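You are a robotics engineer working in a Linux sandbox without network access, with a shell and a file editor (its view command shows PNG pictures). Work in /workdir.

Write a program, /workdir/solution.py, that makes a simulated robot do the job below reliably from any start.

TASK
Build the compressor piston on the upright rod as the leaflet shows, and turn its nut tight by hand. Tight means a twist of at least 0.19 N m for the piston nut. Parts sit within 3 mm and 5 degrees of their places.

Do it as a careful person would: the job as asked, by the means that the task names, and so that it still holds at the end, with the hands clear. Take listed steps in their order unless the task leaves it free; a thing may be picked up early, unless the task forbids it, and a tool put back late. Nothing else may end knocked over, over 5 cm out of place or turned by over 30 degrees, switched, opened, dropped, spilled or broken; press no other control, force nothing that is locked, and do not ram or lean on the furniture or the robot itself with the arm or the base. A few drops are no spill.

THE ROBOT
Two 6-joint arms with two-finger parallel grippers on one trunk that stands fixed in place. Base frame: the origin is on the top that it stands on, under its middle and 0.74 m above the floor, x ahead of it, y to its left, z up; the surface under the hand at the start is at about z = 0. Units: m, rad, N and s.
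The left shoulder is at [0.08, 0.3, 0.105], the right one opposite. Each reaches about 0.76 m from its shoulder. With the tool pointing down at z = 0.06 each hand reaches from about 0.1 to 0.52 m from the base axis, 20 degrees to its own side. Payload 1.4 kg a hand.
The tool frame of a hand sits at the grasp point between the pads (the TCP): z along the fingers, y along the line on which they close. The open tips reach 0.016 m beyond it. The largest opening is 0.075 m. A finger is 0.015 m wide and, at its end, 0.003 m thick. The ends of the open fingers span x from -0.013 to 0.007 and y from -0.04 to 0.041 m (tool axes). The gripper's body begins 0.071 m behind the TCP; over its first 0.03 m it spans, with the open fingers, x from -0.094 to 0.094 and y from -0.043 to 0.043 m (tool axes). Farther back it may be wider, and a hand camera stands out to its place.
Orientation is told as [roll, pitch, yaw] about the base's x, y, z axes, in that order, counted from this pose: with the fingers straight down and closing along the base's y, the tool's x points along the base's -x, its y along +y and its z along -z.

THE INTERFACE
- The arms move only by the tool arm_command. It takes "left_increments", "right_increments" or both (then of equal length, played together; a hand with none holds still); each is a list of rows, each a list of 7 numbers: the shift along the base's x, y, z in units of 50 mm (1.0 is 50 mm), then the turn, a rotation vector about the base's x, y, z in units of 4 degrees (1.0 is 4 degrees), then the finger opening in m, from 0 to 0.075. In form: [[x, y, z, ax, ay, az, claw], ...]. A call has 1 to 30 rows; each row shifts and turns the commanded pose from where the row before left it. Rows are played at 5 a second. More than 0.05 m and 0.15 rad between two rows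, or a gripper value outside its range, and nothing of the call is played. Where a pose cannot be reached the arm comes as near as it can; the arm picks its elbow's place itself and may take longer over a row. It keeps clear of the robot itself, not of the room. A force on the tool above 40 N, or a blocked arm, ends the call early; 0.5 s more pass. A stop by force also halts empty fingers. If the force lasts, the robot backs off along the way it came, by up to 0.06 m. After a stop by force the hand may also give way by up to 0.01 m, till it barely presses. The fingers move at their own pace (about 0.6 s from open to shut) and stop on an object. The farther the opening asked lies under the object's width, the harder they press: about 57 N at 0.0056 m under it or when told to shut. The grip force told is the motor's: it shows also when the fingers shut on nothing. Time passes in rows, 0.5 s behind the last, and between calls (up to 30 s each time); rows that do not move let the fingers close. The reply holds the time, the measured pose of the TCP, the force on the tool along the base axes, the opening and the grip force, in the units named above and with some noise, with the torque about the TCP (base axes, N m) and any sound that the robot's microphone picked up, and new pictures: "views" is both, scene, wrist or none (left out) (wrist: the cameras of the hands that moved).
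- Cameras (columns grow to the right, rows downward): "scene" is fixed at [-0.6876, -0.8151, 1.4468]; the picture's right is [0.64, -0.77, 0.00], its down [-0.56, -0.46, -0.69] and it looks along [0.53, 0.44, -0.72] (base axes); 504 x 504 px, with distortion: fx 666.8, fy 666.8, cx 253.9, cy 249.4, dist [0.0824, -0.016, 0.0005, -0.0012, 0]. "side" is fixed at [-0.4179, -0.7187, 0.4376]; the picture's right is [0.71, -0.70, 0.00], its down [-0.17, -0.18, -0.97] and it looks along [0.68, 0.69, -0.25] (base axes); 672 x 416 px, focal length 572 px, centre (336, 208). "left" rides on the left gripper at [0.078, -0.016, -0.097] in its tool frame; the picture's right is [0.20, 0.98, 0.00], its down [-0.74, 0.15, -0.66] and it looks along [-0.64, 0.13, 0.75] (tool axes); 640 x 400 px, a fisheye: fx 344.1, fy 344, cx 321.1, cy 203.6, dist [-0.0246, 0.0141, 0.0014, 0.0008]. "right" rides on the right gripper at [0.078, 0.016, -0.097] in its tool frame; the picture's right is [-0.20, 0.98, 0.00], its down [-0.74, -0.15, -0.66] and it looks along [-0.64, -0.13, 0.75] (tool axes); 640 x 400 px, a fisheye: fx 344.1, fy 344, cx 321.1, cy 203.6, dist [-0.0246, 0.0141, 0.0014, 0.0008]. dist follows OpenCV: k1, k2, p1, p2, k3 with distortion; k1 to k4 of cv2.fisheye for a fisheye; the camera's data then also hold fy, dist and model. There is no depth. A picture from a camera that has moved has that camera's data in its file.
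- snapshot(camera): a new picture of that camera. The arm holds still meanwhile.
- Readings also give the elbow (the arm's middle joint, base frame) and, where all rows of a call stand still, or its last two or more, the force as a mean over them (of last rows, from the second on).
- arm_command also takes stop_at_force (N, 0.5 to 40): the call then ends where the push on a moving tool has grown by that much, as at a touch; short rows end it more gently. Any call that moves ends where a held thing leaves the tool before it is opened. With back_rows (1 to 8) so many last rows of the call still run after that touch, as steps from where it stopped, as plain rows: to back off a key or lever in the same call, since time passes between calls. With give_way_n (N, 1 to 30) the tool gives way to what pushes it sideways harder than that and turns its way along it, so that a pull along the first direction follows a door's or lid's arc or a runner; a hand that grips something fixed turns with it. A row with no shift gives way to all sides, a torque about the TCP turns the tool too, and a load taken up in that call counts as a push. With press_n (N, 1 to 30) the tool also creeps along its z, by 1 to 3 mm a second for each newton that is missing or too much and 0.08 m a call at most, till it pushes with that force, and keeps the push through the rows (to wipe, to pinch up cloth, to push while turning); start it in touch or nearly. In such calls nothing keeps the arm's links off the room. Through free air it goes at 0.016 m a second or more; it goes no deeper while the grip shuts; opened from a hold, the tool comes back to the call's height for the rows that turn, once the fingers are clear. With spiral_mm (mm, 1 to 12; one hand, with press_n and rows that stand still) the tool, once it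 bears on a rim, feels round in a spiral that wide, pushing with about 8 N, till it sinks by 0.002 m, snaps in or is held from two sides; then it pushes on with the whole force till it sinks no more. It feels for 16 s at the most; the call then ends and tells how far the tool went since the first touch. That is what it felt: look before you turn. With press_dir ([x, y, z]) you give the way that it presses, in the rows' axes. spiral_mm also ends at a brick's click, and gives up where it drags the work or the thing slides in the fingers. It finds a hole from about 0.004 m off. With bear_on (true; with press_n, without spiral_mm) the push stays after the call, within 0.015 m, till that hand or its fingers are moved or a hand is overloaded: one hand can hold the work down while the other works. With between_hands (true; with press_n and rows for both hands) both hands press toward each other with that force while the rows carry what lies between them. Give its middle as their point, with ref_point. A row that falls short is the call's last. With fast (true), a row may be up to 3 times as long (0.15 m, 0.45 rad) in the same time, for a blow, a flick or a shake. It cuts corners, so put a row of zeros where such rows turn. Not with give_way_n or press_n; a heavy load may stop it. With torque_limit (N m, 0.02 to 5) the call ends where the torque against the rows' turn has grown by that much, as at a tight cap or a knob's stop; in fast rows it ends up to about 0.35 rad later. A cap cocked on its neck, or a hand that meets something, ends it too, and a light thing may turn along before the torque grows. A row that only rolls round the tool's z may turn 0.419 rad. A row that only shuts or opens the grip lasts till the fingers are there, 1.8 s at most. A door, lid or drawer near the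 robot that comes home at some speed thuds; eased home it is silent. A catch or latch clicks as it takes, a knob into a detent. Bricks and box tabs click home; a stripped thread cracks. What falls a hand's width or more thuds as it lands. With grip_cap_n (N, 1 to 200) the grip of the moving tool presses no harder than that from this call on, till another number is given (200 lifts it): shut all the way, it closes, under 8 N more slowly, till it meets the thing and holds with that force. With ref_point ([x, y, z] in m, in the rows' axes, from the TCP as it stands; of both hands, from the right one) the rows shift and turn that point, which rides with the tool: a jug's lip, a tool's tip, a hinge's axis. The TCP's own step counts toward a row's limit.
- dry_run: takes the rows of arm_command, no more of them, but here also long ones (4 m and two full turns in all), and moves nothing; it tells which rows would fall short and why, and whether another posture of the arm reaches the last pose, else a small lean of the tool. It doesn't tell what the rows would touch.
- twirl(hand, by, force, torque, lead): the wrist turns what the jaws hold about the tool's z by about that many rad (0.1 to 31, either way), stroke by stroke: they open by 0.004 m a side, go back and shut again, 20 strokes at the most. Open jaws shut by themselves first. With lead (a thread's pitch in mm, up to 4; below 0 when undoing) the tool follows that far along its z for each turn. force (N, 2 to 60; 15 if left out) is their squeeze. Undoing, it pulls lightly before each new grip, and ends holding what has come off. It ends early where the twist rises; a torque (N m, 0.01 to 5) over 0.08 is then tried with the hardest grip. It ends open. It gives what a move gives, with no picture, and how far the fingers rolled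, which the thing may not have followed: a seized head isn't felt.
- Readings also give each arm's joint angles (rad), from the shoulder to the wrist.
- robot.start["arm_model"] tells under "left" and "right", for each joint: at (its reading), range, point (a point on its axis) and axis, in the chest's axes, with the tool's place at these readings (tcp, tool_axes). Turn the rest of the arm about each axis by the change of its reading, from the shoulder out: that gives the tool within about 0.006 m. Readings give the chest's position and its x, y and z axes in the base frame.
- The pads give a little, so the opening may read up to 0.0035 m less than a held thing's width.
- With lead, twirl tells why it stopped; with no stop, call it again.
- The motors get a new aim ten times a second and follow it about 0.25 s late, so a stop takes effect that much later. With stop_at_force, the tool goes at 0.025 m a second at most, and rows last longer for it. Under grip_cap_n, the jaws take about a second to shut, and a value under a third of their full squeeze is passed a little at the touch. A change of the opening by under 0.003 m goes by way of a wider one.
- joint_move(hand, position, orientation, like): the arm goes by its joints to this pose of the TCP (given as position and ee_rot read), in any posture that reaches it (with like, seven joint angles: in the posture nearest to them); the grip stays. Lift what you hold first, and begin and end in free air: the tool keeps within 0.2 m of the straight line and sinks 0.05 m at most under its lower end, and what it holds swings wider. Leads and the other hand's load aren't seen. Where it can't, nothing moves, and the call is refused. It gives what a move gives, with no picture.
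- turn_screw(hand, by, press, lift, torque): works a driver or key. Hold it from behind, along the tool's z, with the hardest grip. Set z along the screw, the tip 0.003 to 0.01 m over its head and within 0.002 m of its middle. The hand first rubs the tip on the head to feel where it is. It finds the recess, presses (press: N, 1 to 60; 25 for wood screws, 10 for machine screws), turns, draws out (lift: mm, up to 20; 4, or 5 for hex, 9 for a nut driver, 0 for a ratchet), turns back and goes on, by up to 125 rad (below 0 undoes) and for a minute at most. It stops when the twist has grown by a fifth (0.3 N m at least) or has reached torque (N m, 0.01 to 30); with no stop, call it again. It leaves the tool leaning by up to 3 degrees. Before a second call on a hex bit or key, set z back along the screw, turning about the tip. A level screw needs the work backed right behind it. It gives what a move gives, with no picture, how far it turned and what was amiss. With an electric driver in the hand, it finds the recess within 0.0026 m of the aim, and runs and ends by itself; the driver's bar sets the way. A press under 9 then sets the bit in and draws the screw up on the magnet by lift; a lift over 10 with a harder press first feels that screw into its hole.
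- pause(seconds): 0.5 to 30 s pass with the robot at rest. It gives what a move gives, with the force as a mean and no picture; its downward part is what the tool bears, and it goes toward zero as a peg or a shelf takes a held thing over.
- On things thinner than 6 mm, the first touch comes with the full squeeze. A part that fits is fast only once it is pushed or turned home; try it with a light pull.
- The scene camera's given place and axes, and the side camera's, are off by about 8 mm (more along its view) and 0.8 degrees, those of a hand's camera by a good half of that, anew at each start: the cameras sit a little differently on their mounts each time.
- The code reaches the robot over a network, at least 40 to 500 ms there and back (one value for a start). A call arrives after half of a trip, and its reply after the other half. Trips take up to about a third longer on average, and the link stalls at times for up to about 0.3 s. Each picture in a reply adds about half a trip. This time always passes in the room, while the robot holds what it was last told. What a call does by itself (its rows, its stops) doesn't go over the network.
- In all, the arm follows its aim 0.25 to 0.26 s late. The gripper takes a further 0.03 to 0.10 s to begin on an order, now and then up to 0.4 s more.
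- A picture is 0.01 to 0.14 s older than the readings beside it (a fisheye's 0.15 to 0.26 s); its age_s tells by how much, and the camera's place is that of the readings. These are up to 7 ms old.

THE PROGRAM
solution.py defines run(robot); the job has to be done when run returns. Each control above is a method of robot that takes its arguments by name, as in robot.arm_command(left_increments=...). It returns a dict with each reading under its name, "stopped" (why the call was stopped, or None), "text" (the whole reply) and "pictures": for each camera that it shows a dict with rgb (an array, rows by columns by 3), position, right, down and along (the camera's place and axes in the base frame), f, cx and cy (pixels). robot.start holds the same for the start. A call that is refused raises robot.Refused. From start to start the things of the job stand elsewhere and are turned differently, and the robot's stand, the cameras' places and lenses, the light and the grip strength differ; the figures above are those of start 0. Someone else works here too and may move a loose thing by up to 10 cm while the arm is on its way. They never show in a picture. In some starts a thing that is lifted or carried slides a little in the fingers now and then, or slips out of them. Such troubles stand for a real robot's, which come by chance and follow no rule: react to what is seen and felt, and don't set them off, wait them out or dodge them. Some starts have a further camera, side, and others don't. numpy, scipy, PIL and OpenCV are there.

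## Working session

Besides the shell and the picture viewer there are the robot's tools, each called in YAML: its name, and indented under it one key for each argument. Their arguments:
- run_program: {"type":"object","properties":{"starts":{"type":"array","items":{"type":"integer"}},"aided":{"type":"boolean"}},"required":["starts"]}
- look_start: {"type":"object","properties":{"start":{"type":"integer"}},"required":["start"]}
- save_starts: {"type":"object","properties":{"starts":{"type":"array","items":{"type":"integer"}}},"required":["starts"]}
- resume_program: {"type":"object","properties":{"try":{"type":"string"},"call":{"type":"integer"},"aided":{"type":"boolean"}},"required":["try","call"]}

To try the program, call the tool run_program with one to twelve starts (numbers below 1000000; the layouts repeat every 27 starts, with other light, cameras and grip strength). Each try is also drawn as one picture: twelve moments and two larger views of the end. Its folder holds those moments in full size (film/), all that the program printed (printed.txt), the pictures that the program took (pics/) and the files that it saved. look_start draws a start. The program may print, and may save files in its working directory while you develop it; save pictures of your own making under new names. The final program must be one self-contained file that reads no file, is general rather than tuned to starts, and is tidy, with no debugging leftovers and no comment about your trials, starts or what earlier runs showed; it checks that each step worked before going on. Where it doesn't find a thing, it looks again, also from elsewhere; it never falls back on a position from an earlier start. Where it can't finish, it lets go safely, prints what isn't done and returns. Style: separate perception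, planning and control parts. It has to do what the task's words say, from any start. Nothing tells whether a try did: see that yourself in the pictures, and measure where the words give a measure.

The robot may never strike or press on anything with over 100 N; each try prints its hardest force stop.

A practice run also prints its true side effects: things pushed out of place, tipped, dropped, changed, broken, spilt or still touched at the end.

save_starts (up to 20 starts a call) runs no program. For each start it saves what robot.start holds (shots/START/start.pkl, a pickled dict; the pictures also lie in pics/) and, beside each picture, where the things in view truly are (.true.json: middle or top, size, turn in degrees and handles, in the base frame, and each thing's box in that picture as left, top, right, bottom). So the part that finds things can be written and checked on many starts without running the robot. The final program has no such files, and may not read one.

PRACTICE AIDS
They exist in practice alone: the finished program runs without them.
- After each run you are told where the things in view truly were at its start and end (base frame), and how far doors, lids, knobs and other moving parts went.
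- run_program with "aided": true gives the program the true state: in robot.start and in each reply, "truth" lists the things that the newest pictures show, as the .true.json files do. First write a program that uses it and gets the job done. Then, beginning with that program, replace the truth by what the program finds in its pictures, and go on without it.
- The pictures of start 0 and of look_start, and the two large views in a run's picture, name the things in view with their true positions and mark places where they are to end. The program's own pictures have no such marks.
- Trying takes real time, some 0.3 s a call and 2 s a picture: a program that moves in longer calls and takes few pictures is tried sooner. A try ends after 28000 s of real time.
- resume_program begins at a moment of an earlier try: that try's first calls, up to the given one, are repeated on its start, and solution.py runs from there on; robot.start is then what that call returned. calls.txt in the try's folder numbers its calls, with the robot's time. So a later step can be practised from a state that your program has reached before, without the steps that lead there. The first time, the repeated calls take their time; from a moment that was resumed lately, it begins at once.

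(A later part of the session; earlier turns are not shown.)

```bash
cd /workdir; wc -l src/*.py solution.py; cat src/a_geometry.py src/b_shapes.py
```

```text
   150 src/a_geometry.py
   168 src/b_shapes.py
   436 src/c_perception.py
   389 src/d_estimation.py
   362 src/e_planning.py
   545 src/f_control.py
  2050 solution.py
  4100 total
"""Builds the compressor piston on its upright rod and turns the nut tight by hand.

The file has five parts: geometry, perception (what a picture shows), estimation (where things
and hands truly are), planning (grips and paths) and control (moves and the job itself).
Lengths are in m, angles in rad, poses are 4 x 4 matrices in the base frame.
"""
from dataclasses import dataclass, replace

import cv2
import numpy as np
from scipy.sparse.csgraph import dijkstra
from scipy.spatial.transform import Rotation

# =============================================================================================
# Geometry
# =============================================================================================

UP = np.array([0.0, 0.0, 1.0])
FINGERS_DOWN = np.diag([-1.0, 1.0, -1.0])
SIDES = {"left": 1.0, "right": -1.0}


def rotation(vector):
    """Rotation matrices of rotation vectors, for any leading shape."""
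    vector = np.asarray(vector, float)
    return Rotation.from_rotvec(vector.reshape(-1, 3)).as_matrix().reshape(vector.shape + (3,))


def rotation_vector(matrix):
    return Rotation.from_matrix(matrix.reshape(-1, 3, 3)).as_rotvec().reshape(matrix.shape[:-1])


def pose(position=(0.0, 0.0, 0.0), axes=np.eye(3)):
    position, axes = np.asarray(position, float), np.asarray(axes, float)
    out = np.zeros(np.broadcast_shapes(position.shape[:-1], axes.shape[:-2]) + (4, 4))
    out[..., :3, :3], out[..., :3, 3], out[..., 3, 3] = axes, position, 1.0
    return out


def inverse(T):
    return np.linalg.inv(T)


def apply(T, points):
    """Points (n x 3) of a frame, told in the frame in which its pose is given."""
    return np.asarray(points, float) @ np.swapaxes(T[..., :3, :3], -1, -2) + T[..., None, :3, 3]


def nudged(T, step):
    """The pose shifted by step[:3] and turned about its own origin by step[3:]."""
    step = np.asarray(step, float)
    return pose(T[..., :3, 3] + step[..., :3], rotation(step[..., 3:]) @ T[..., :3, :3])


def shifted(T, shift):
    return pose(T[..., :3, 3] + shift, T[..., :3, :3])


def difference(T, start):
    """The step that nudges start into T."""
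    turn = T[..., :3, :3] @ np.swapaxes(start[..., :3, :3], -1, -2)
    return np.concatenate([T[..., :3, 3] - start[..., :3, 3], rotation_vector(turn)], -1)


def heading(yaw):
    return np.stack([np.cos(yaw), np.sin(yaw), 0.0 * yaw], -1)


def attitude(yaw, lean):
    """Tool axes with a level closing line, the fingers leaning from straight down toward yaw."""
    return rotation(np.multiply.outer(yaw, UP)) @ rotation(np.multiply.outer(lean, [0, -1, 0])) @ FINGERS_DOWN


def yaw_of(tool):
    return np.arctan2(-tool[..., 0, 1], tool[..., 1, 1])


def spin_of(T):
    return np.arctan2(T[1, 0], T[0, 0])


def wrapped(angle, period=2 * np.pi):
    return (angle + period / 2) % period - period / 2


def tilt_of(T):
    return np.arccos(np.clip(T[..., 2, 2], -1.0, 1.0))


def tipped(tilt, toward):
    """Axes whose z leans from the vertical by an angle toward a heading."""
    return rotation(np.asarray(tilt)[..., None] * heading(toward + np.pi / 2))


class Chain:
    """Kinematics of one arm. All methods take stacks of postures or poses."""

    def __init__(self, model, chest):
        self.used = [i for i, axis in enumerate(model["axis"]) if np.any(axis)]
        self.home = np.array(model["at"])[self.used]
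        self.limits = np.array(model["range"])[self.used]
        self.points = apply(chest, np.array(model["point"])[self.used])
        axes = np.array(model["axis"])[self.used] @ chest[:3, :3].T
        self.axes = axes / np.linalg.norm(axes, axis=1, keepdims=True)
        self.tool = chest @ pose(model["tcp"], Rotation.from_matrix(np.transpose(model["tool_axes"])).as_matrix())
        self.base = self.points[0] * [1, 1, 0]

    def forward(self, q):
        """The tool's pose, and a point on each joint's axis with that axis."""
        turns = rotation((q - self.home)[..., None] * self.axes)
        links = pose(self.points - np.einsum("...ij,...j->...i", turns, self.points), turns)
        T, points, axes = np.eye(4), [], []
        for i in range(6):
            T = T @ links[..., i, :, :]
            points.append(T[..., :3, :3] @ self.points[i] + T[..., :3, 3])
            axes.append(T[..., :3, :3] @ self.axes[i])
        return T @ self.tool, np.stack(points, -2), np.stack(axes, -2)

    @staticmethod
    def jacobian(points, axes, at):
        return np.swapaxes(np.concatenate([np.cross(axes, at[..., None, :] - points), axes], -1), -1, -2)

    def solve(self, T, q=None):
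        """Joint angles for poses, and how far these stay inside their limits (negative: no way)."""
        if q is None:
            q = np.tile(self.home, T.shape[:-2] + (1,))
            q[..., 0] += self.axes[0, 2] * self.bearing(T[..., :3, 3] - 0.08 * T[..., :3, 2])
        q = np.broadcast_to(q, T.shape[:-2] + (6,)).copy()
        for _ in range(30):
            now, points, axes = self.forward(q)
            error = difference(T, now)
            missed = np.abs(error).max(-1) > 2e-5
            if not missed.any():
                break
            J = self.jacobian(points, axes, now[..., :3, 3])
            Jt = np.swapaxes(J, -1, -2)
            step = np.linalg.solve(Jt @ J + 2e-5 * np.eye(6), Jt @ error[..., None])[..., 0]
            q += step / np.maximum(1.0, np.abs(step).max(-1, keepdims=True) / 0.35)
        return q, np.where(missed, -1.0, self.room(q))

    def room(self, q):
        return np.minimum(q - self.limits[:, 0], self.limits[:, 1] - q).min(-1)

    def bearing(self, point):
        return np.arctan2(point[..., 1] - self.base[1], point[..., 0] - self.base[0])

    def radius(self, point):
        return np.hypot(point[..., 0] - self.base[0], point[..., 1] - self.base[1])


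# ---- Shapes of the things, each in its own frame: z up its axis, the origin on its underside ----

SKIN = 0.0004


def sight_span(points, sight, low, high):
    """The stretch (as fractions) of each line of sight that lies between two heights."""
    rise = np.where(np.abs(sight[:, 2]) < 1e-9, 1e-9, sight[:, 2])
    a, b = (low + SKIN - points[:, 2]) / rise, (high - SKIN - points[:, 2]) / rise
    return np.maximum(np.minimum(a, b), 0.0), np.minimum(np.maximum(a, b), 1.0)


def circle(radius, height, count):
    around = heading(np.arange(count) * 2 * np.pi / count)
    return radius * around + height * UP, np.cross(UP, around)


def segment(a, b, spacing):
    length = np.linalg.norm(b - a)
    count = max(1, int(round(length / spacing)))
    return a + np.outer((np.arange(count) + 0.5) / count, b - a), np.tile((b - a) / length, (count, 1))


@dataclass
class Tube:
    """An upright cylinder with an optional bore. Rims and mouths tell at which end its wall and its bore show an edge."""
    radius: float
    low: float
    high: float
    bore: float = 0.0
    rims: tuple = (True, True)
    mouths: tuple = (True, True)
    bevel: float = 0.0003
    at: tuple = (0.0, 0.0, 0.0)

    def hides(self, points, eye):
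        sight, flat = eye - points, (points - self.at)[:, :2]
        first, last = sight_span(points, sight, self.low, self.high)
        nearest = -(flat * sight[:, :2]).sum(1) / ((sight[:, :2] ** 2).sum(1) + 1e-12)
        spans = np.stack([first, last, np.clip(nearest, first, last)])
        off_axis = np.linalg.norm(flat + spans[..., None] * sight[:, :2], axis=-1)
        return (last > first) & (off_axis[2] < self.radius - SKIN) & (off_axis[:2].max(0) > self.bore + SKIN)

    def edges(self, eye, spacing):
        found = []
        for height, rim, mouth in zip((self.low + self.bevel, self.high - self.bevel), self.rims, self.mouths):
            radii = [self.radius - self.bevel] * rim + [self.bore + self.bevel] * (mouth and self.bore > 0)
            found += [circle(radius, height, max(10, int(2 * np.pi * radius / spacing))) for radius in radii]
        dx, dy, _ = eye - self.at
        if np.hypot(dx, dy) > self.radius and self.high - self.low > 0.002:
            for sign in (1, -1):
                foot = self.radius * heading(np.arctan2(dy, dx) + sign * np.arccos(self.radius / np.hypot(dx, dy)))
                found.append(segment(foot + self.low * UP, foot + self.high * UP, spacing))
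        return [(points + self.at, along) for points, along in found]


@dataclass
class Prism:
    """An upright convex prism, its corners counter-clockwise."""
    corners: np.ndarray
    low: float
    high: float

    def hides(self, points, eye):
        sight = eye - points
        first, last = sight_span(points, sight, self.low, self.high)
        for a, b in zip(self.corners, np.roll(self.corners, -1, 0)):
            out = np.cross(b - a, UP) / np.linalg.norm(b - a)
            rate = sight @ out
            cut = -((points - a) @ out + SKIN) / np.where(np.abs(rate) < 1e-12, 1e-12, rate)
            first, last = np.where(rate < 0, np.maximum(first, cut), first), np.where(rate < 0, last, np.minimum(last, cut))
        return last > first

    def edges(self, eye, spacing):
        low, high = self.corners + self.low * UP, self.corners + self.high * UP
        pairs = [*zip(low, np.roll(low, 1, 0)), *zip(high, np.roll(high, 1, 0)), *zip(low, high)]
        return [segment(a, b, spacing) for a, b in pairs]


def rectangle(half_x, half_y):
    return np.array([[1, 1, 0], [-1, 1, 0], [-1, -1, 0], [1, -1, 0]]) * [half_x, half_y, 0]


def hidden_by(solids, points, eye):
    return np.any([solid.hides(points, eye) for solid in solids], 0)


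def lifted(solids, height):
    return [replace(solid, low=solid.low + height, high=solid.high + height) for solid in solids]


@dataclass(eq=False)
class Kind:
    """A sort of part. Its colour is told against the table's, as log(red / green, green / blue, green)."""
    name: str
    form: str
    solids: list
    colour: tuple
    height: float
    grip_width: float
    grip_height: float

    @property
    def radius(self):
        return 0.014 if self.form == "nut" else self.solids[0].radius

    @property
    def is_carrier(self):
        return self.grip_width < self.radius * 1.7 and self.form == "disc"

    @property
    def rims(self):
        """Points on the circles that bound the part."""
        tubes = self.solids if self.is_carrier else [Tube(self.radius, 0.0, self.height)]
        return np.vstack([circle(tube.radius, height, 12)[0] for tube in tubes for height in (tube.low, tube.high)])

    def middle(self, T):
        return T[..., :3, 3] + self.height / 2 * T[..., :3, 2]

    def way_up(self, T):
        """The same pose; for a part with two like faces, told with the upper one as its top."""
        return T if self.is_carrier or T[2, 2] >= 0.0 else T @ pose(self.height * UP, np.diag([1.0, -1.0, -1.0]))


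def carrier(name, colour, flange, height):
    solids = [Tube(0.025, 0.0, flange, 0.020, mouths=(False, True)), Tube(0.020, 0.0, height, 0.0071, rims=(False, True))]
    return Kind(name, "disc", solids, colour, height, 0.040, max(flange + 0.0015, height - 0.010))


def ring(name, colour, height):
    return Kind(name, "ring", [Tube(0.026, 0.0, height, 0.0203)], colour, height, 0.052, max(0.0012, height - 0.010))


TALL = carrier("tall carrier", (0.89, 0.30, -0.60), 0.006, 0.020)
SHORT = carrier("short carrier", (0.17, 0.25, 0.42), 0.005, 0.0133)
RIDER = ring("rider band", (0.24, 0.44, 0.20), 0.014)
SEAL = ring("sealing ring", (0.14, 0.20, -0.45), 0.008)
BREAKER = ring("breaker ring", (0.33, 0.76, 0.18), 0.008)
END_PLATE = Kind("end plate", "disc", [Tube(0.025, 0.0, 0.009, 0.0071)], (0.18, 0.23, -0.30), 0.009, 0.050, 0.0012)
NUT = Kind("piston nut", "nut",
           [Prism(0.0136 * heading(np.arange(6) * np.pi / 3), 0.0004, 0.0126),
            Tube(0.0072, 0.0121, 0.013, rims=(False, True)), Tube(0.0072, 0.0, 0.0009, rims=(True, False))],
           (0.17, 0.23, 0.16), 0.013, 0.024, 0.003)
LEAFLET_ORDER = [TALL, RIDER, SHORT, SEAL, SHORT, SEAL, SHORT, BREAKER, TALL, RIDER, END_PLATE, NUT]
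KINDS = [TALL, SHORT, RIDER, SEAL, BREAKER, END_PLATE, NUT]

PLATE, BLOCK = (0.050, 0.060, 0.012), (0.023, 0.025, 0.039)
COLLAR_TOP, SHOULDER, THREAD_TOP, ROD_TOP, PITCH = 0.066, 0.1525, 0.1655, 0.1725, 0.00175
ROD = [Tube(0.00675, COLLAR_TOP, SHOULDER, rims=(False, False)), Tube(0.0053, SHOULDER, ROD_TOP, rims=(False, False))]
FIXTURE = [Prism(rectangle(*PLATE[:2]), 0.0, PLATE[2]), Prism(rectangle(*BLOCK[:2]), PLATE[2], BLOCK[2]),
           Tube(0.0106, BLOCK[2], 0.060, rims=(True, False)), Tube(0.0156, 0.060, COLLAR_TOP), *ROD,
           *[Tube(0.005, 0.012, 0.0125, rims=(False, True), bevel=0.0, at=at) for at in rectangle(0.040, 0.050)]]

# The outline of each finger as the left hand's camera sees it, in the tool frame with y counted
# from the finger's pad. The right hand is the mirror image.
FINGER_OUTLINES = {
    1: 1e-3 * np.array([[5.2, 24.3, -66.4], [4.8, 24.7, -56.3], [6.3, 23.0, -48.6], [6.4, 7.3, -12.2],
                        [6.1, 2.3, 15.7], [4.8, -0.1, 15.3], [-7.9, 0.3, 14.8], [-48.0, 0.3, -42.0]]),
    -1: 1e-3 * np.array([[-43.9, -0.7, -35.4], [-8.3, 0.2, 14.8], [4.8, -0.1, 15.2], [5.2, -2.5, 16.2],
                         [5.2, -7.4, -11.9], [5.2, -24.7, -54.3], [5.5, -24.5, -62.5], [-19.8, -23.3, -63.4]])}
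TIP, FAR_TIP = np.array([0.0053, 0.0, 0.0157]), np.array([-0.008, 0.0, 0.0157])
OPEN = 0.075


def finger_outlines(side, opening):
    return [(points + [0, sign * opening / 2, 0]) * [1, SIDES[side], 1] for sign, points in FINGER_OUTLINES.items()]
```

```bash
cd /workdir; cat src/c_perception.py | head -520
```

```text
# =============================================================================================
# Perception
# =============================================================================================

class Lens:
    """The fisheye of a hand camera, in the camera's own frame."""

    def __init__(self, picture):
        self.focal = np.array([picture["f"], picture.get("fy", picture["f"])])
        self.centre = np.array([picture["cx"], picture["cy"]])
        self.series = np.r_[np.asarray(picture["dist"])[3::-1], 1.0]
        self.size = np.array(picture["rgb"].shape[1::-1])
        flat = (np.stack(np.meshgrid(*map(np.arange, self.size)), -1) - self.centre) / self.focal
        bent = np.linalg.norm(flat, axis=-1, keepdims=True) + 1e-12
        angle = bent
        for _ in range(6):
            angle = bent / np.polyval(self.series, angle ** 2)
        self.rays = np.concatenate([flat * np.sin(angle) / bent, np.cos(angle)], -1).astype(np.float32)

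    def project(self, points):
        off_axis = np.linalg.norm(points[..., :2], axis=-1, keepdims=True) + 1e-12
        angle = np.arctan2(off_axis, points[..., 2:])
        return points[..., :2] / off_axis * angle * np.polyval(self.series, angle ** 2) * self.focal + self.centre


def sample(image, pixels, outside=None):
    u, v = (np.ascontiguousarray(np.atleast_2d(pixels[..., i]), np.float32) for i in (0, 1))
    border = cv2.BORDER_REPLICATE if outside is None else cv2.BORDER_CONSTANT
    values = cv2.remap(image, u, v, cv2.INTER_LINEAR, borderMode=border, borderValue=outside or 0)
    return values.reshape(pixels.shape[:-1] + image.shape[2:])


def hand_mask(lens, mount, side, opening):
    """1 where the hand does not cover its own camera's picture."""
    covered = np.zeros(lens.size[::-1], np.uint8)

    def pixels(points):
        return np.round(lens.project(apply(inverse(mount), points))).astype(np.int32)

    for outline in finger_outlines(side, opening):
        cv2.fillPoly(covered, [pixels(outline)], 1)
    span = np.linspace(-1, 1, 9) * (opening / 2 + 0.026)
    root = pixels([[x, y, z] for x in (-0.055, 0.006) for y in span for z in (-0.075, -0.058 + 0.25 * max(0, -x))])
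    cv2.fillConvexPoly(covered, cv2.convexHull(root), 1)
    return 1.0 - cv2.dilate(covered, np.ones((5, 5), np.uint8)).astype(np.float32)


@dataclass(eq=False)
class Station:
    """Where a picture was taken: the arm's posture and the best guess of the camera's pose."""
    side: str
    joints: np.ndarray
    camera: np.ndarray = None


class View:
    """A hand camera's picture, with the pixels that show the room and how each differs from the bare table."""

    def __init__(self, station, lens, rgb, opening):
        self.station, self.lens, self.rgb, self.opening = station, lens, rgb, opening
        self.tones = np.sqrt(rgb.astype(np.float32) / 255 + 0.02)
        self.clear = self.tint = self.foreign = None

    @property
    def camera(self):
        return self.station.camera

    def project(self, points):
        return self.lens.project((points - self.camera[:3, 3]) @ self.camera[:3, :3])

    def region(self, points):
        """The pixels that a convex thing with these corners takes up."""
        hull, image = cv2.convexHull(np.round(self.project(points)).astype(np.int32)), np.zeros(self.rgb.shape[:2], np.uint8)
        return cv2.polylines(cv2.fillConvexPoly(image, hull, 1), [hull], True, 1, 7) > 0

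    def develop(self, mount):
        camera, self.clear = self.camera, hand_mask(self.lens, mount, self.station.side, self.opening)
        logs = np.log(cv2.GaussianBlur(self.rgb.astype(np.float32), (0, 0), 0.7) + 8.0)
        small, rays = logs[::4, ::4], self.lens.rays[::4, ::4] @ camera[:3, :3].T
        ground = camera[:3, 3] + rays * (camera[2, 3] / np.maximum(-rays[..., 2:], 1e-3))
        blue = (small[..., 2] - small[..., 0] > 0.2) & (small[..., 2] - small[..., 1] > 0.1)
        table = blue & (self.clear[::4, ::4] > 0) & (np.linalg.norm(ground - [0.3, 0, 0], axis=-1) < 0.6)
        usual = np.median(small[table], 0) if table.sum() > 50 else np.log([78.0, 98.0, 138.0])
        local = np.broadcast_to(usual, small.shape)
        for _ in range(2):
            weight = (table & (foreignness(small - local) < 0.8)).astype(np.float32)[..., None]
            local = ((cv2.GaussianBlur(small * weight, (0, 0), 6) + 0.02 * usual)
                     / (cv2.GaussianBlur(weight, (0, 0), 6)[..., None] + 0.02))
        self.tint = logs - cv2.resize(local.astype(np.float32), tuple(self.lens.size))
        self.foreign = np.clip(2.0 * foreignness(self.tint) - 1.5, 0.0, 1.0)
        return self


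def foreignness(tint):
    """How unlike the table a colour is; about 1 at the bound between table and thing."""
    red, green, blue = np.moveaxis(tint, -1, 0)
    return np.sqrt(((red - blue) / 0.24) ** 2 + ((red + blue - 2 * green) / 0.4) ** 2 + (blue / 0.6) ** 2)


# ---- Fitting a shape's edges to a picture ----

@dataclass
class Fit:
    """A pose found in one picture. The picture says that rows @ (a step from it) equals rest."""
    pose: np.ndarray
    rows: np.ndarray
    rest: np.ndarray
    support: float
    seen: float
    points: int


def find_edges(tones, pixels, normals, reach):
    """Offset and strength of the best colour edge along each normal."""
    steps = np.arange(-reach - 1.5, reach + 1.6, 0.5)
    across = normals[:, None, ::-1] * [1, -1]
    line = pixels[:, None] + steps[:, None] * normals[:, None]
    profile = sum(sample(tones, line + side * across) for side in (-1, 0, 1)) / 3
    slope, steps = np.linalg.norm(profile[:, 4:] - profile[:, :-4], axis=-1) / 2, steps[2:-2]
    peak = (slope[:, 1:-1] >= slope[:, :-2]) & (slope[:, 1:-1] >= slope[:, 2:])
    score = np.minimum(slope[:, 1:-1], 0.05 + 0.2 * slope[:, 1:-1]) * peak * np.exp(-(steps[1:-1] / reach) ** 2)
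    best, each = score.argmax(1) + 1, np.arange(len(pixels))
    before, top, after = slope[each, best - 1], slope[each, best], slope[each, best + 1]
    fine = np.clip(0.5 * (before - after) / np.minimum(before - 2 * top + after, -1e-9), -0.5, 0.5)
    return steps[best] + 0.5 * fine, top * (score.max(1) > 0)


def fit_edges(view, edges_at, start, spread, reaches, prior=None, tolerance=1.0):
    """Moves a pose, held near prior by spread, until its edges lie on those of the picture."""
    T, prior = start, start if prior is None else prior
    hold = np.diag(1.0 / np.asarray(spread))
    for reach in reaches:
        points, along, seen = edges_at(T)
        if len(points) < 8:
            return None
        pixels = view.project(points)
        tangents = view.project(points + 1e-4 * along) - pixels
        normals = tangents[:, ::-1] * [-1, 1] / (np.linalg.norm(tangents, axis=1, keepdims=True) + 1e-12)
        offset, strength = find_edges(view.tones, pixels, normals, reach)
        gain = np.stack([((view.project(points + 1e-5 * axis) - pixels) * normals).sum(1) / 1e-5 for axis in np.eye(3)], 1)
        J = np.hstack([gain, np.cross(points - T[:3, 3], gain)])
        trust = np.clip(strength / 0.03 - 0.2, 0.0, 1.0) ** 2
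        noise, step = 0.25 + 0.12 * reach, np.zeros(6)
        for slack in (3.0, 2.0, 1.5, 1.0):
            weight = trust / (1 + ((offset - J @ step) / (slack * noise)) ** 2)
            weight = np.sqrt(weight * min(1.0, 30 / len(points))) / noise
            step = np.linalg.lstsq(np.vstack([J * weight[:, None], hold]),
                                   np.r_[offset * weight, hold @ difference(prior, T)], rcond=None)[0]
        T, offset = nudged(T, step), offset - J @ step
    packed = np.linalg.qr(np.c_[J, offset] * weight[:, None], mode="r")
    support = np.mean((np.abs(offset) < tolerance) & (strength > 0.012))
    return Fit(T, packed[:6, :6], packed[:6, 6], support, seen, len(points))


def visible_edges(view, solids, T, blockers=()):
    """Points on a shape's edges that the view should show, their directions, and their share of all."""
    eye = inverse(T)[:3] @ view.camera[:, 3]
    spacing = 2.5 * np.linalg.norm(eye) / view.lens.focal[0]
    points, along = (np.vstack(x) for x in zip(*[edge for solid in solids for edge in solid.edges(eye, spacing)]))
    facing = ~hidden_by(solids, points, eye)
    points, along = apply(T, points[facing]), along[facing] @ T[:3, :3].T
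    pixels = view.project(points)
    shown = (sample(view.clear, pixels, 0.0) > 0.99) & np.all((pixels > 3) & (pixels < view.lens.size - 4), 1)
    for others, place in blockers:
        back = inverse(place)
        shown &= ~hidden_by(others, apply(back, points), back[:3] @ view.camera[:, 3])
    return points[shown], along[shown], shown.mean()


def pixels_across(view, place, length, least=4.0):
    return max(least, length * view.lens.focal[0] / np.linalg.norm(place - view.camera[:3, 3]))


def fit_shape(view, solids, start, spread, reach=4.0, blockers=(), prior=None):
    tolerance = pixels_across(view, start[:3, 3], 0.0007, 1.0)
    reaches = [r for r in (reach, reach, 0.7 * reach, 0.5 * reach, 0.35 * reach) if r > tolerance + 1.5]
    reaches += [tolerance + 1.5, tolerance + 1.0, tolerance + 1.0]
    return fit_edges(view, lambda T: visible_edges(view, solids, T, blockers), start, spread, reaches, prior, tolerance)


def fit_nearby(view, solids, expected, spread, reach, blockers, enough):
    """Like fit_shape, but unless the support is enough it also tries starts beside the expected pose."""
    fits = [fit_shape(view, solids, expected, spread, reach, blockers)]
    if fits[0] and fits[0].support < enough and fits[0].seen > 0.1:
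        stride = 1.3 * reach * np.linalg.norm(expected[:3, 3] - view.camera[:3, 3]) / view.lens.focal[0]
        for aside in stride * circle(1.0, 0.0, 6)[0][:, [1, 0, 2]] @ view.camera[:3, :3].T:
            fits.append(fit_shape(view, solids, shifted(expected, aside), spread, reach, blockers, expected))
    return max(filter(None, fits), key=lambda fit: fit.support, default=None)


def fit_mount(views, told):
    """The camera's true pose in the tool frame, from the outline of the open fingers."""
    side, opening = views[0].station.side, np.mean([view.opening for view in views])
    mean = View(Station(side, None, told), views[0].lens, views[0].rgb, opening)
    mean.tones = np.mean([view.tones for view in views], 0)
    points, along = (np.vstack(x) for x in zip(*[segment(a, b, 0.001) for outline in finger_outlines(side, opening)
                                                 for a, b in zip(outline, outline[1:])]))

    def edges_at(T):
        moved = apply(T @ inverse(told), points)
        pixels = mean.project(moved)
        inside = np.all((pixels > 3) & (pixels < mean.lens.size - 4), 1)
        return moved[inside], along[inside], inside.mean()

    shifts = [np.zeros(3)] + [0.005 * sign * axis for axis in np.eye(3) for sign in (1, -1)]
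    fits = [fit_edges(mean, edges_at, shifted(told, shift), [0.004] * 3 + [0.007] * 3, (24, 20, 14, 10, 7, 5, 3, 2, 2), told)
            for shift in shifts]
    best = max(fits, key=lambda fit: fit.support)
    return told @ inverse(best.pose) @ told


# ---- Finding things on the table ----

CELL = 0.003
TABLE_GRID = np.stack(np.meshgrid(np.arange(-0.10, 0.74, CELL), np.arange(-0.58, 0.58, CELL), [0.0], indexing="ij"), -1)[:, :, 0]
ON_TABLE = [0.02, 0.02, 0.008, 0.04, 0.04, 0.3]


def from_above(view, image, height):
    """An image of the view laid onto the table's grid at a height, and where that is valid."""
    points = TABLE_GRID + height * UP
    pixels = view.project(points)
    sight = view.camera[:3, 3] - points
    distance = np.linalg.norm(sight, axis=-1)
    valid = (sample(view.clear, pixels, 0.0) > 0.99) & (distance < 0.55) & (sight[..., 2] > 0.33 * distance)
    return sample(image, pixels), valid.astype(np.float32)


def band(inner, outer):
    steps = np.arange(-15, 16) * CELL
    radius = np.hypot(*np.meshgrid(steps, steps))
    mask = ((radius >= inner) & (radius <= outer)).astype(np.float32)
    return mask / mask.sum()


def disc(radius):
    return cv2.getStructuringElement(cv2.MORPH_ELLIPSE, (2 * round(radius / CELL) + 1,) * 2)


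def covering(image, valid, mask):
    """The mean of the image under the mask wherever that is laid, and the share of it in view."""
    share = cv2.filter2D(valid, -1, mask)
    return cv2.filter2D(image * valid, -1, mask) / (share + 1e-3), share


def peaks(score, floor):
    cells = np.argwhere((score >= cv2.dilate(score, np.ones((9, 9)))) & (score > floor))
    return sorted(map(tuple, cells), key=lambda cell: -score[cell])


def part_candidates(view):
    """Forms and places on the table where the picture suggests a part."""
    foreign, valid = from_above(view, view.foreign, 0.007)
    patterns = {"ring": (band(0.021, 0.025), [band(0.0, 0.011), band(0.034, 0.042)]),
                "disc": (band(0.011, 0.023), [band(0.034, 0.042)]),
                "nut": (band(0.005, 0.011), [band(0.020, 0.028)])}
    for form, (body, gaps) in patterns.items():
        score, share = covering(foreign, valid, body)
        score -= np.max([covering(foreign, valid, gap)[0] for gap in gaps], 0)
        for cell in peaks(score * (share > 0.6), 0.45)[:12]:
            yield form, TABLE_GRID[cell]


@dataclass
class Silhouette:
    """How a part's expected pixels look: their tint, and the foreign share of them and of their surroundings."""
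    tint: np.ndarray
    inside: float
    around: float

    @property
    def contrast(self):
        return self.inside - self.around


def silhouette(view, kind, T, blockers=(), foreign=None):
    middle = kind.middle(T)
    distance = np.linalg.norm(middle - view.camera[:3, 3])
    reach = 1.7 * kind.radius * view.lens.focal[0] / distance
    u, v = np.meshgrid(*[np.unique(np.clip(np.round(c + np.linspace(-reach, reach, 48)), 0, n - 1).astype(int))
                         for c, n in zip(view.project(middle), view.lens.size)])

    def covered_by(solids, place, depth):
        back = inverse(place) @ view.camera
        return hidden_by(solids, apply(back, view.lens.rays[v, u].reshape(-1, 3) * depth), back[:3, 3]).reshape(u.shape)

    inside, clear = covered_by(kind.solids, T, distance + 0.04), view.clear[v, u] > 0
    for others, place in blockers:
        clear &= ~covered_by(others, place, distance)
    around = clear & (cv2.dilate(inside.astype(np.uint8), np.ones((3, 3))) == 0)
    inside &= clear
    if inside.sum() < 12 or around.sum() < 12:
        return Silhouette(np.zeros(3), 0.5, 0.5)
    foreign = (view.foreign if foreign is None else foreign)[v, u]
    own = inside & (foreign >= np.median(foreign[inside]))
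    return Silhouette(np.median(view.tint[v, u][own], 0), foreign[inside].mean(), foreign[around].mean())


def colour_gap(kind, tint, shading=0.25):
    colour = np.array(kind.colour)
    spread = np.r_[0.035 + 0.1 * colour[:2], shading]
    return np.linalg.norm((np.concatenate([-np.diff(tint), tint[..., 1:2]], -1) - colour) / spread, axis=-1)


def fit_on_table(view, kind, place, reach, blockers=()):
    turns = (0.0, 0.35, 0.7) if kind is NUT else (0.0,)
    fits = [fit_shape(view, kind.solids, pose(place, rotation(turn * UP)), ON_TABLE, reach, blockers) for turn in turns]
    return max(filter(None, fits), key=lambda fit: fit.support, default=None)


@dataclass
class Find:
    kind: Kind
    fit: Fit
    score: float


def find_parts(view, blockers=(), known=()):
    """The parts that a view shows lying on the table, besides those at known places."""
    finds = []
    for form, place in part_candidates(view):
        if any(np.linalg.norm(place - other) < 0.03 for other in known):
            continue
        for kind in KINDS:
            if kind.form != form or colour_gap(kind, silhouette(view, kind, pose(place), blockers).tint) > 5.0:
                continue
            fit = fit_on_table(view, kind, place, pixels_across(view, place, 0.003), blockers)
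            if fit and fit.seen > 0.7:
                outline = silhouette(view, kind, fit.pose, blockers)
                gap = colour_gap(kind, outline.tint)
                score = 3.0 * fit.support + outline.contrast - 0.15 * gap
                if fit.support > 0.72 and outline.contrast > 0.65 and gap < 4.2 and score > 2.9:
                    finds.append(Find(kind, fit, score))
    return spaced(sorted(finds, key=lambda find: -find.score), lambda find: find.fit.pose[:2, 3])


def spaced(ranked, place_of):
    """Of things that claim the same place, keeps the first."""
    kept = []
    for item in ranked:
        if all(np.linalg.norm(place_of(item) - place_of(other)) > 0.03 for other in kept):
            kept.append(item)
    return kept


def green_paint(view):
    red, green, blue = np.moveaxis(view.tint, -1, 0)
    return ((green - red > 0.0) & (green - blue > 0.3)).astype(np.float32)


def find_fixture(view):
    """A list with the find of the green fixture, or an empty one unless the view shows enough of it."""
    painted, valid = from_above(view, green_paint(view), PLATE[2])
    painted, valid, grid = painted[::2, ::2], valid[::2, ::2], TABLE_GRID[::2, ::2]
    evidence = (2 * painted - 1) * valid
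    if painted[valid > 0].sum() < 100:
        return []
    steps = np.arange(-18, 19) * 2 * CELL
    offsets = np.stack(np.meshgrid(steps, steps, [0.0], indexing="ij"), -1)[:, :, 0]
    best = (0.0, None)
    for yaw in np.arange(-np.pi / 2, np.pi / 2, np.pi / 24):
        beyond = (np.abs(offsets @ rotation(yaw * UP))[..., :2] - PLATE[:2]).max(-1)
        pattern = np.where(beyond < 0, 1.0, np.where(beyond < 0.02, -1.0, 0.0)).astype(np.float32)
        score = cv2.filter2D(evidence, -1, pattern / np.abs(pattern).sum()) * (grid[..., 0] < 0.5)
        cell = np.unravel_index(score.argmax(), score.shape)
        best = max(best, (score[cell], pose(grid[cell], rotation(yaw * UP))), key=lambda entry: entry[0])
    fit = best[0] > 0.45 and fit_shape(view, FIXTURE, best[1], [0.02, 0.02, 0.008, 0.04, 0.04, 0.2], 10.0)
    return [Find(None, fit, 1.0 + 3.0 * fit.support)] if fit and fit.support > 0.72 and fit.seen > 0.5 else []



def fit_aloft(view, kind, expected, blockers):
    """The fit of a part in the fingers or on the rod, which may have slid or swivelled from its expected pose."""
    spread, reach = [0.003] * 3 + [0.1] * 3, pixels_across(view, expected[:3, 3], 0.002)
    fits = [fit_nearby(view, kind.solids, expected, spread, reach, blockers, 0.7)]
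    if not fits[0] or fits[0].support < 0.65:
        swivels = [np.r_[0, 0, 0, angle * view.camera[:3, axis]] for angle in (-0.3, -0.15, 0.15, 0.3) for axis in (0, 2)]
        fits += [fit_shape(view, kind.solids, nudged(expected, step), spread, 1.5 * reach, blockers) for step in swivels]
    return max((fit for fit in fits if fit and fit.support > 0.5 and fit.seen > 0.2), key=lambda fit: fit.support, default=None)



# ---- Finding a part that has fallen and may lie in any way ----

def unexplained(view, kind, fixture, known):
    """Marks the pixels that show something unknown, and those of them that may show a part of this kind.

    Known lists the points round each known thing with the kind whose colour it has.
    """
    corners = [prism.corners + height * UP for prism in FIXTURE[:2] for height in (prism.low, prism.high)]
    unknown = view.foreign * view.clear * (1.0 - green_paint(view) * view.region(apply(fixture, np.vstack(corners))))
    gap = colour_gap(kind, view.tint, 0.5)
    for points, other in known:
        inside = view.region(points)
        unknown[inside] *= gap[inside] < colour_gap(other, view.tint[inside], 0.5) - 1.0
    return unknown, unknown * (gap < 5.0)


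def fallen_poses(view, kind, unknown, marks):
    """For each lone patch of marks, the poses in which a part that lies there might show as that patch."""
    level, eye = 0.012, view.camera[:3, 3]
    image, valid = from_above(view, unknown, level)
    wide = cv2.erode(((image > 0.3) | (valid == 0)).astype(np.uint8), disc(0.036))
    image = from_above(view, marks, level)[0] * (1 - cv2.dilate(wide, disc(0.042)))
    body, share = covering(image, valid, band(0.0, kind.radius + 0.003))
    score = (body - covering(image, valid, band(kind.radius + 0.008, kind.radius + 0.019))[0]) * (share > 0.6)
    tilts = np.arange(0.0, 3.2 if kind.is_carrier else 1.6, np.pi / 8)
    axes = np.vstack([tipped(tilt, np.linspace(0, 2 * np.pi, 1 + int(13 * abs(np.sin(tilt))), endpoint=False)) for tilt in tilts])
    if kind is NUT:
        axes = np.vstack([axes, axes @ rotation(np.pi / 6 * UP)])
    depths = -apply(pose(np.zeros(3), axes), kind.rims - kind.height / 2 * UP)[..., 2].min(1)
    for cell in spaced(peaks(score, 0.15), lambda cell: TABLE_GRID[cell])[:3]:
        near = np.linalg.norm(TABLE_GRID - TABLE_GRID[cell], axis=-1) < kind.radius + 0.012
        patch = TABLE_GRID[near & (image > 0.5 * image[near].max()), :2].astype(np.float32)
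        centre = np.r_[cv2.minEnclosingCircle(patch)[0], level]
        middles = eye + np.outer((depths + 0.003 - eye[2]) / (level - eye[2]), centre - eye)
        yield pose(middles - kind.height / 2 * axes[..., 2], axes)


def find_stray(view, kind, starts, marks, blockers):
    """The best find of a part from a set of poses to start from, or None."""
    middle = kind.middle(starts[0])
    asides = 0.2 * kind.radius * circle(1.0, 0.0, 6)[0] @ view.camera[:3, :3].T

    def overlap(T):
        return silhouette(view, kind, T, (), marks).contrast

    starts = [max([start, *shifted(start, asides)], key=overlap) for start in sorted(starts, key=lambda T: -overlap(T))[:36]]
    fits = [fit_shape(view, kind.solids, start, [0.008] * 3 + [0.25] * 3, pixels_across(view, middle, 0.004), blockers)
            for start in starts]
    finds = []
    for fit in filter(lambda fit: fit and fit.seen > 0.65 and fit.support > 0.68, fits):
        outline = silhouette(view, kind, fit.pose, blockers, marks)
        if outline.contrast > 0.6 and colour_gap(kind, outline.tint, 0.6) < 4.0:
            finds.append(Find(kind, fit, 3.0 * fit.support + outline.contrast + 0.8 * np.log(fit.points)))
    return max(finds, key=lambda find: find.score, default=None)
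```

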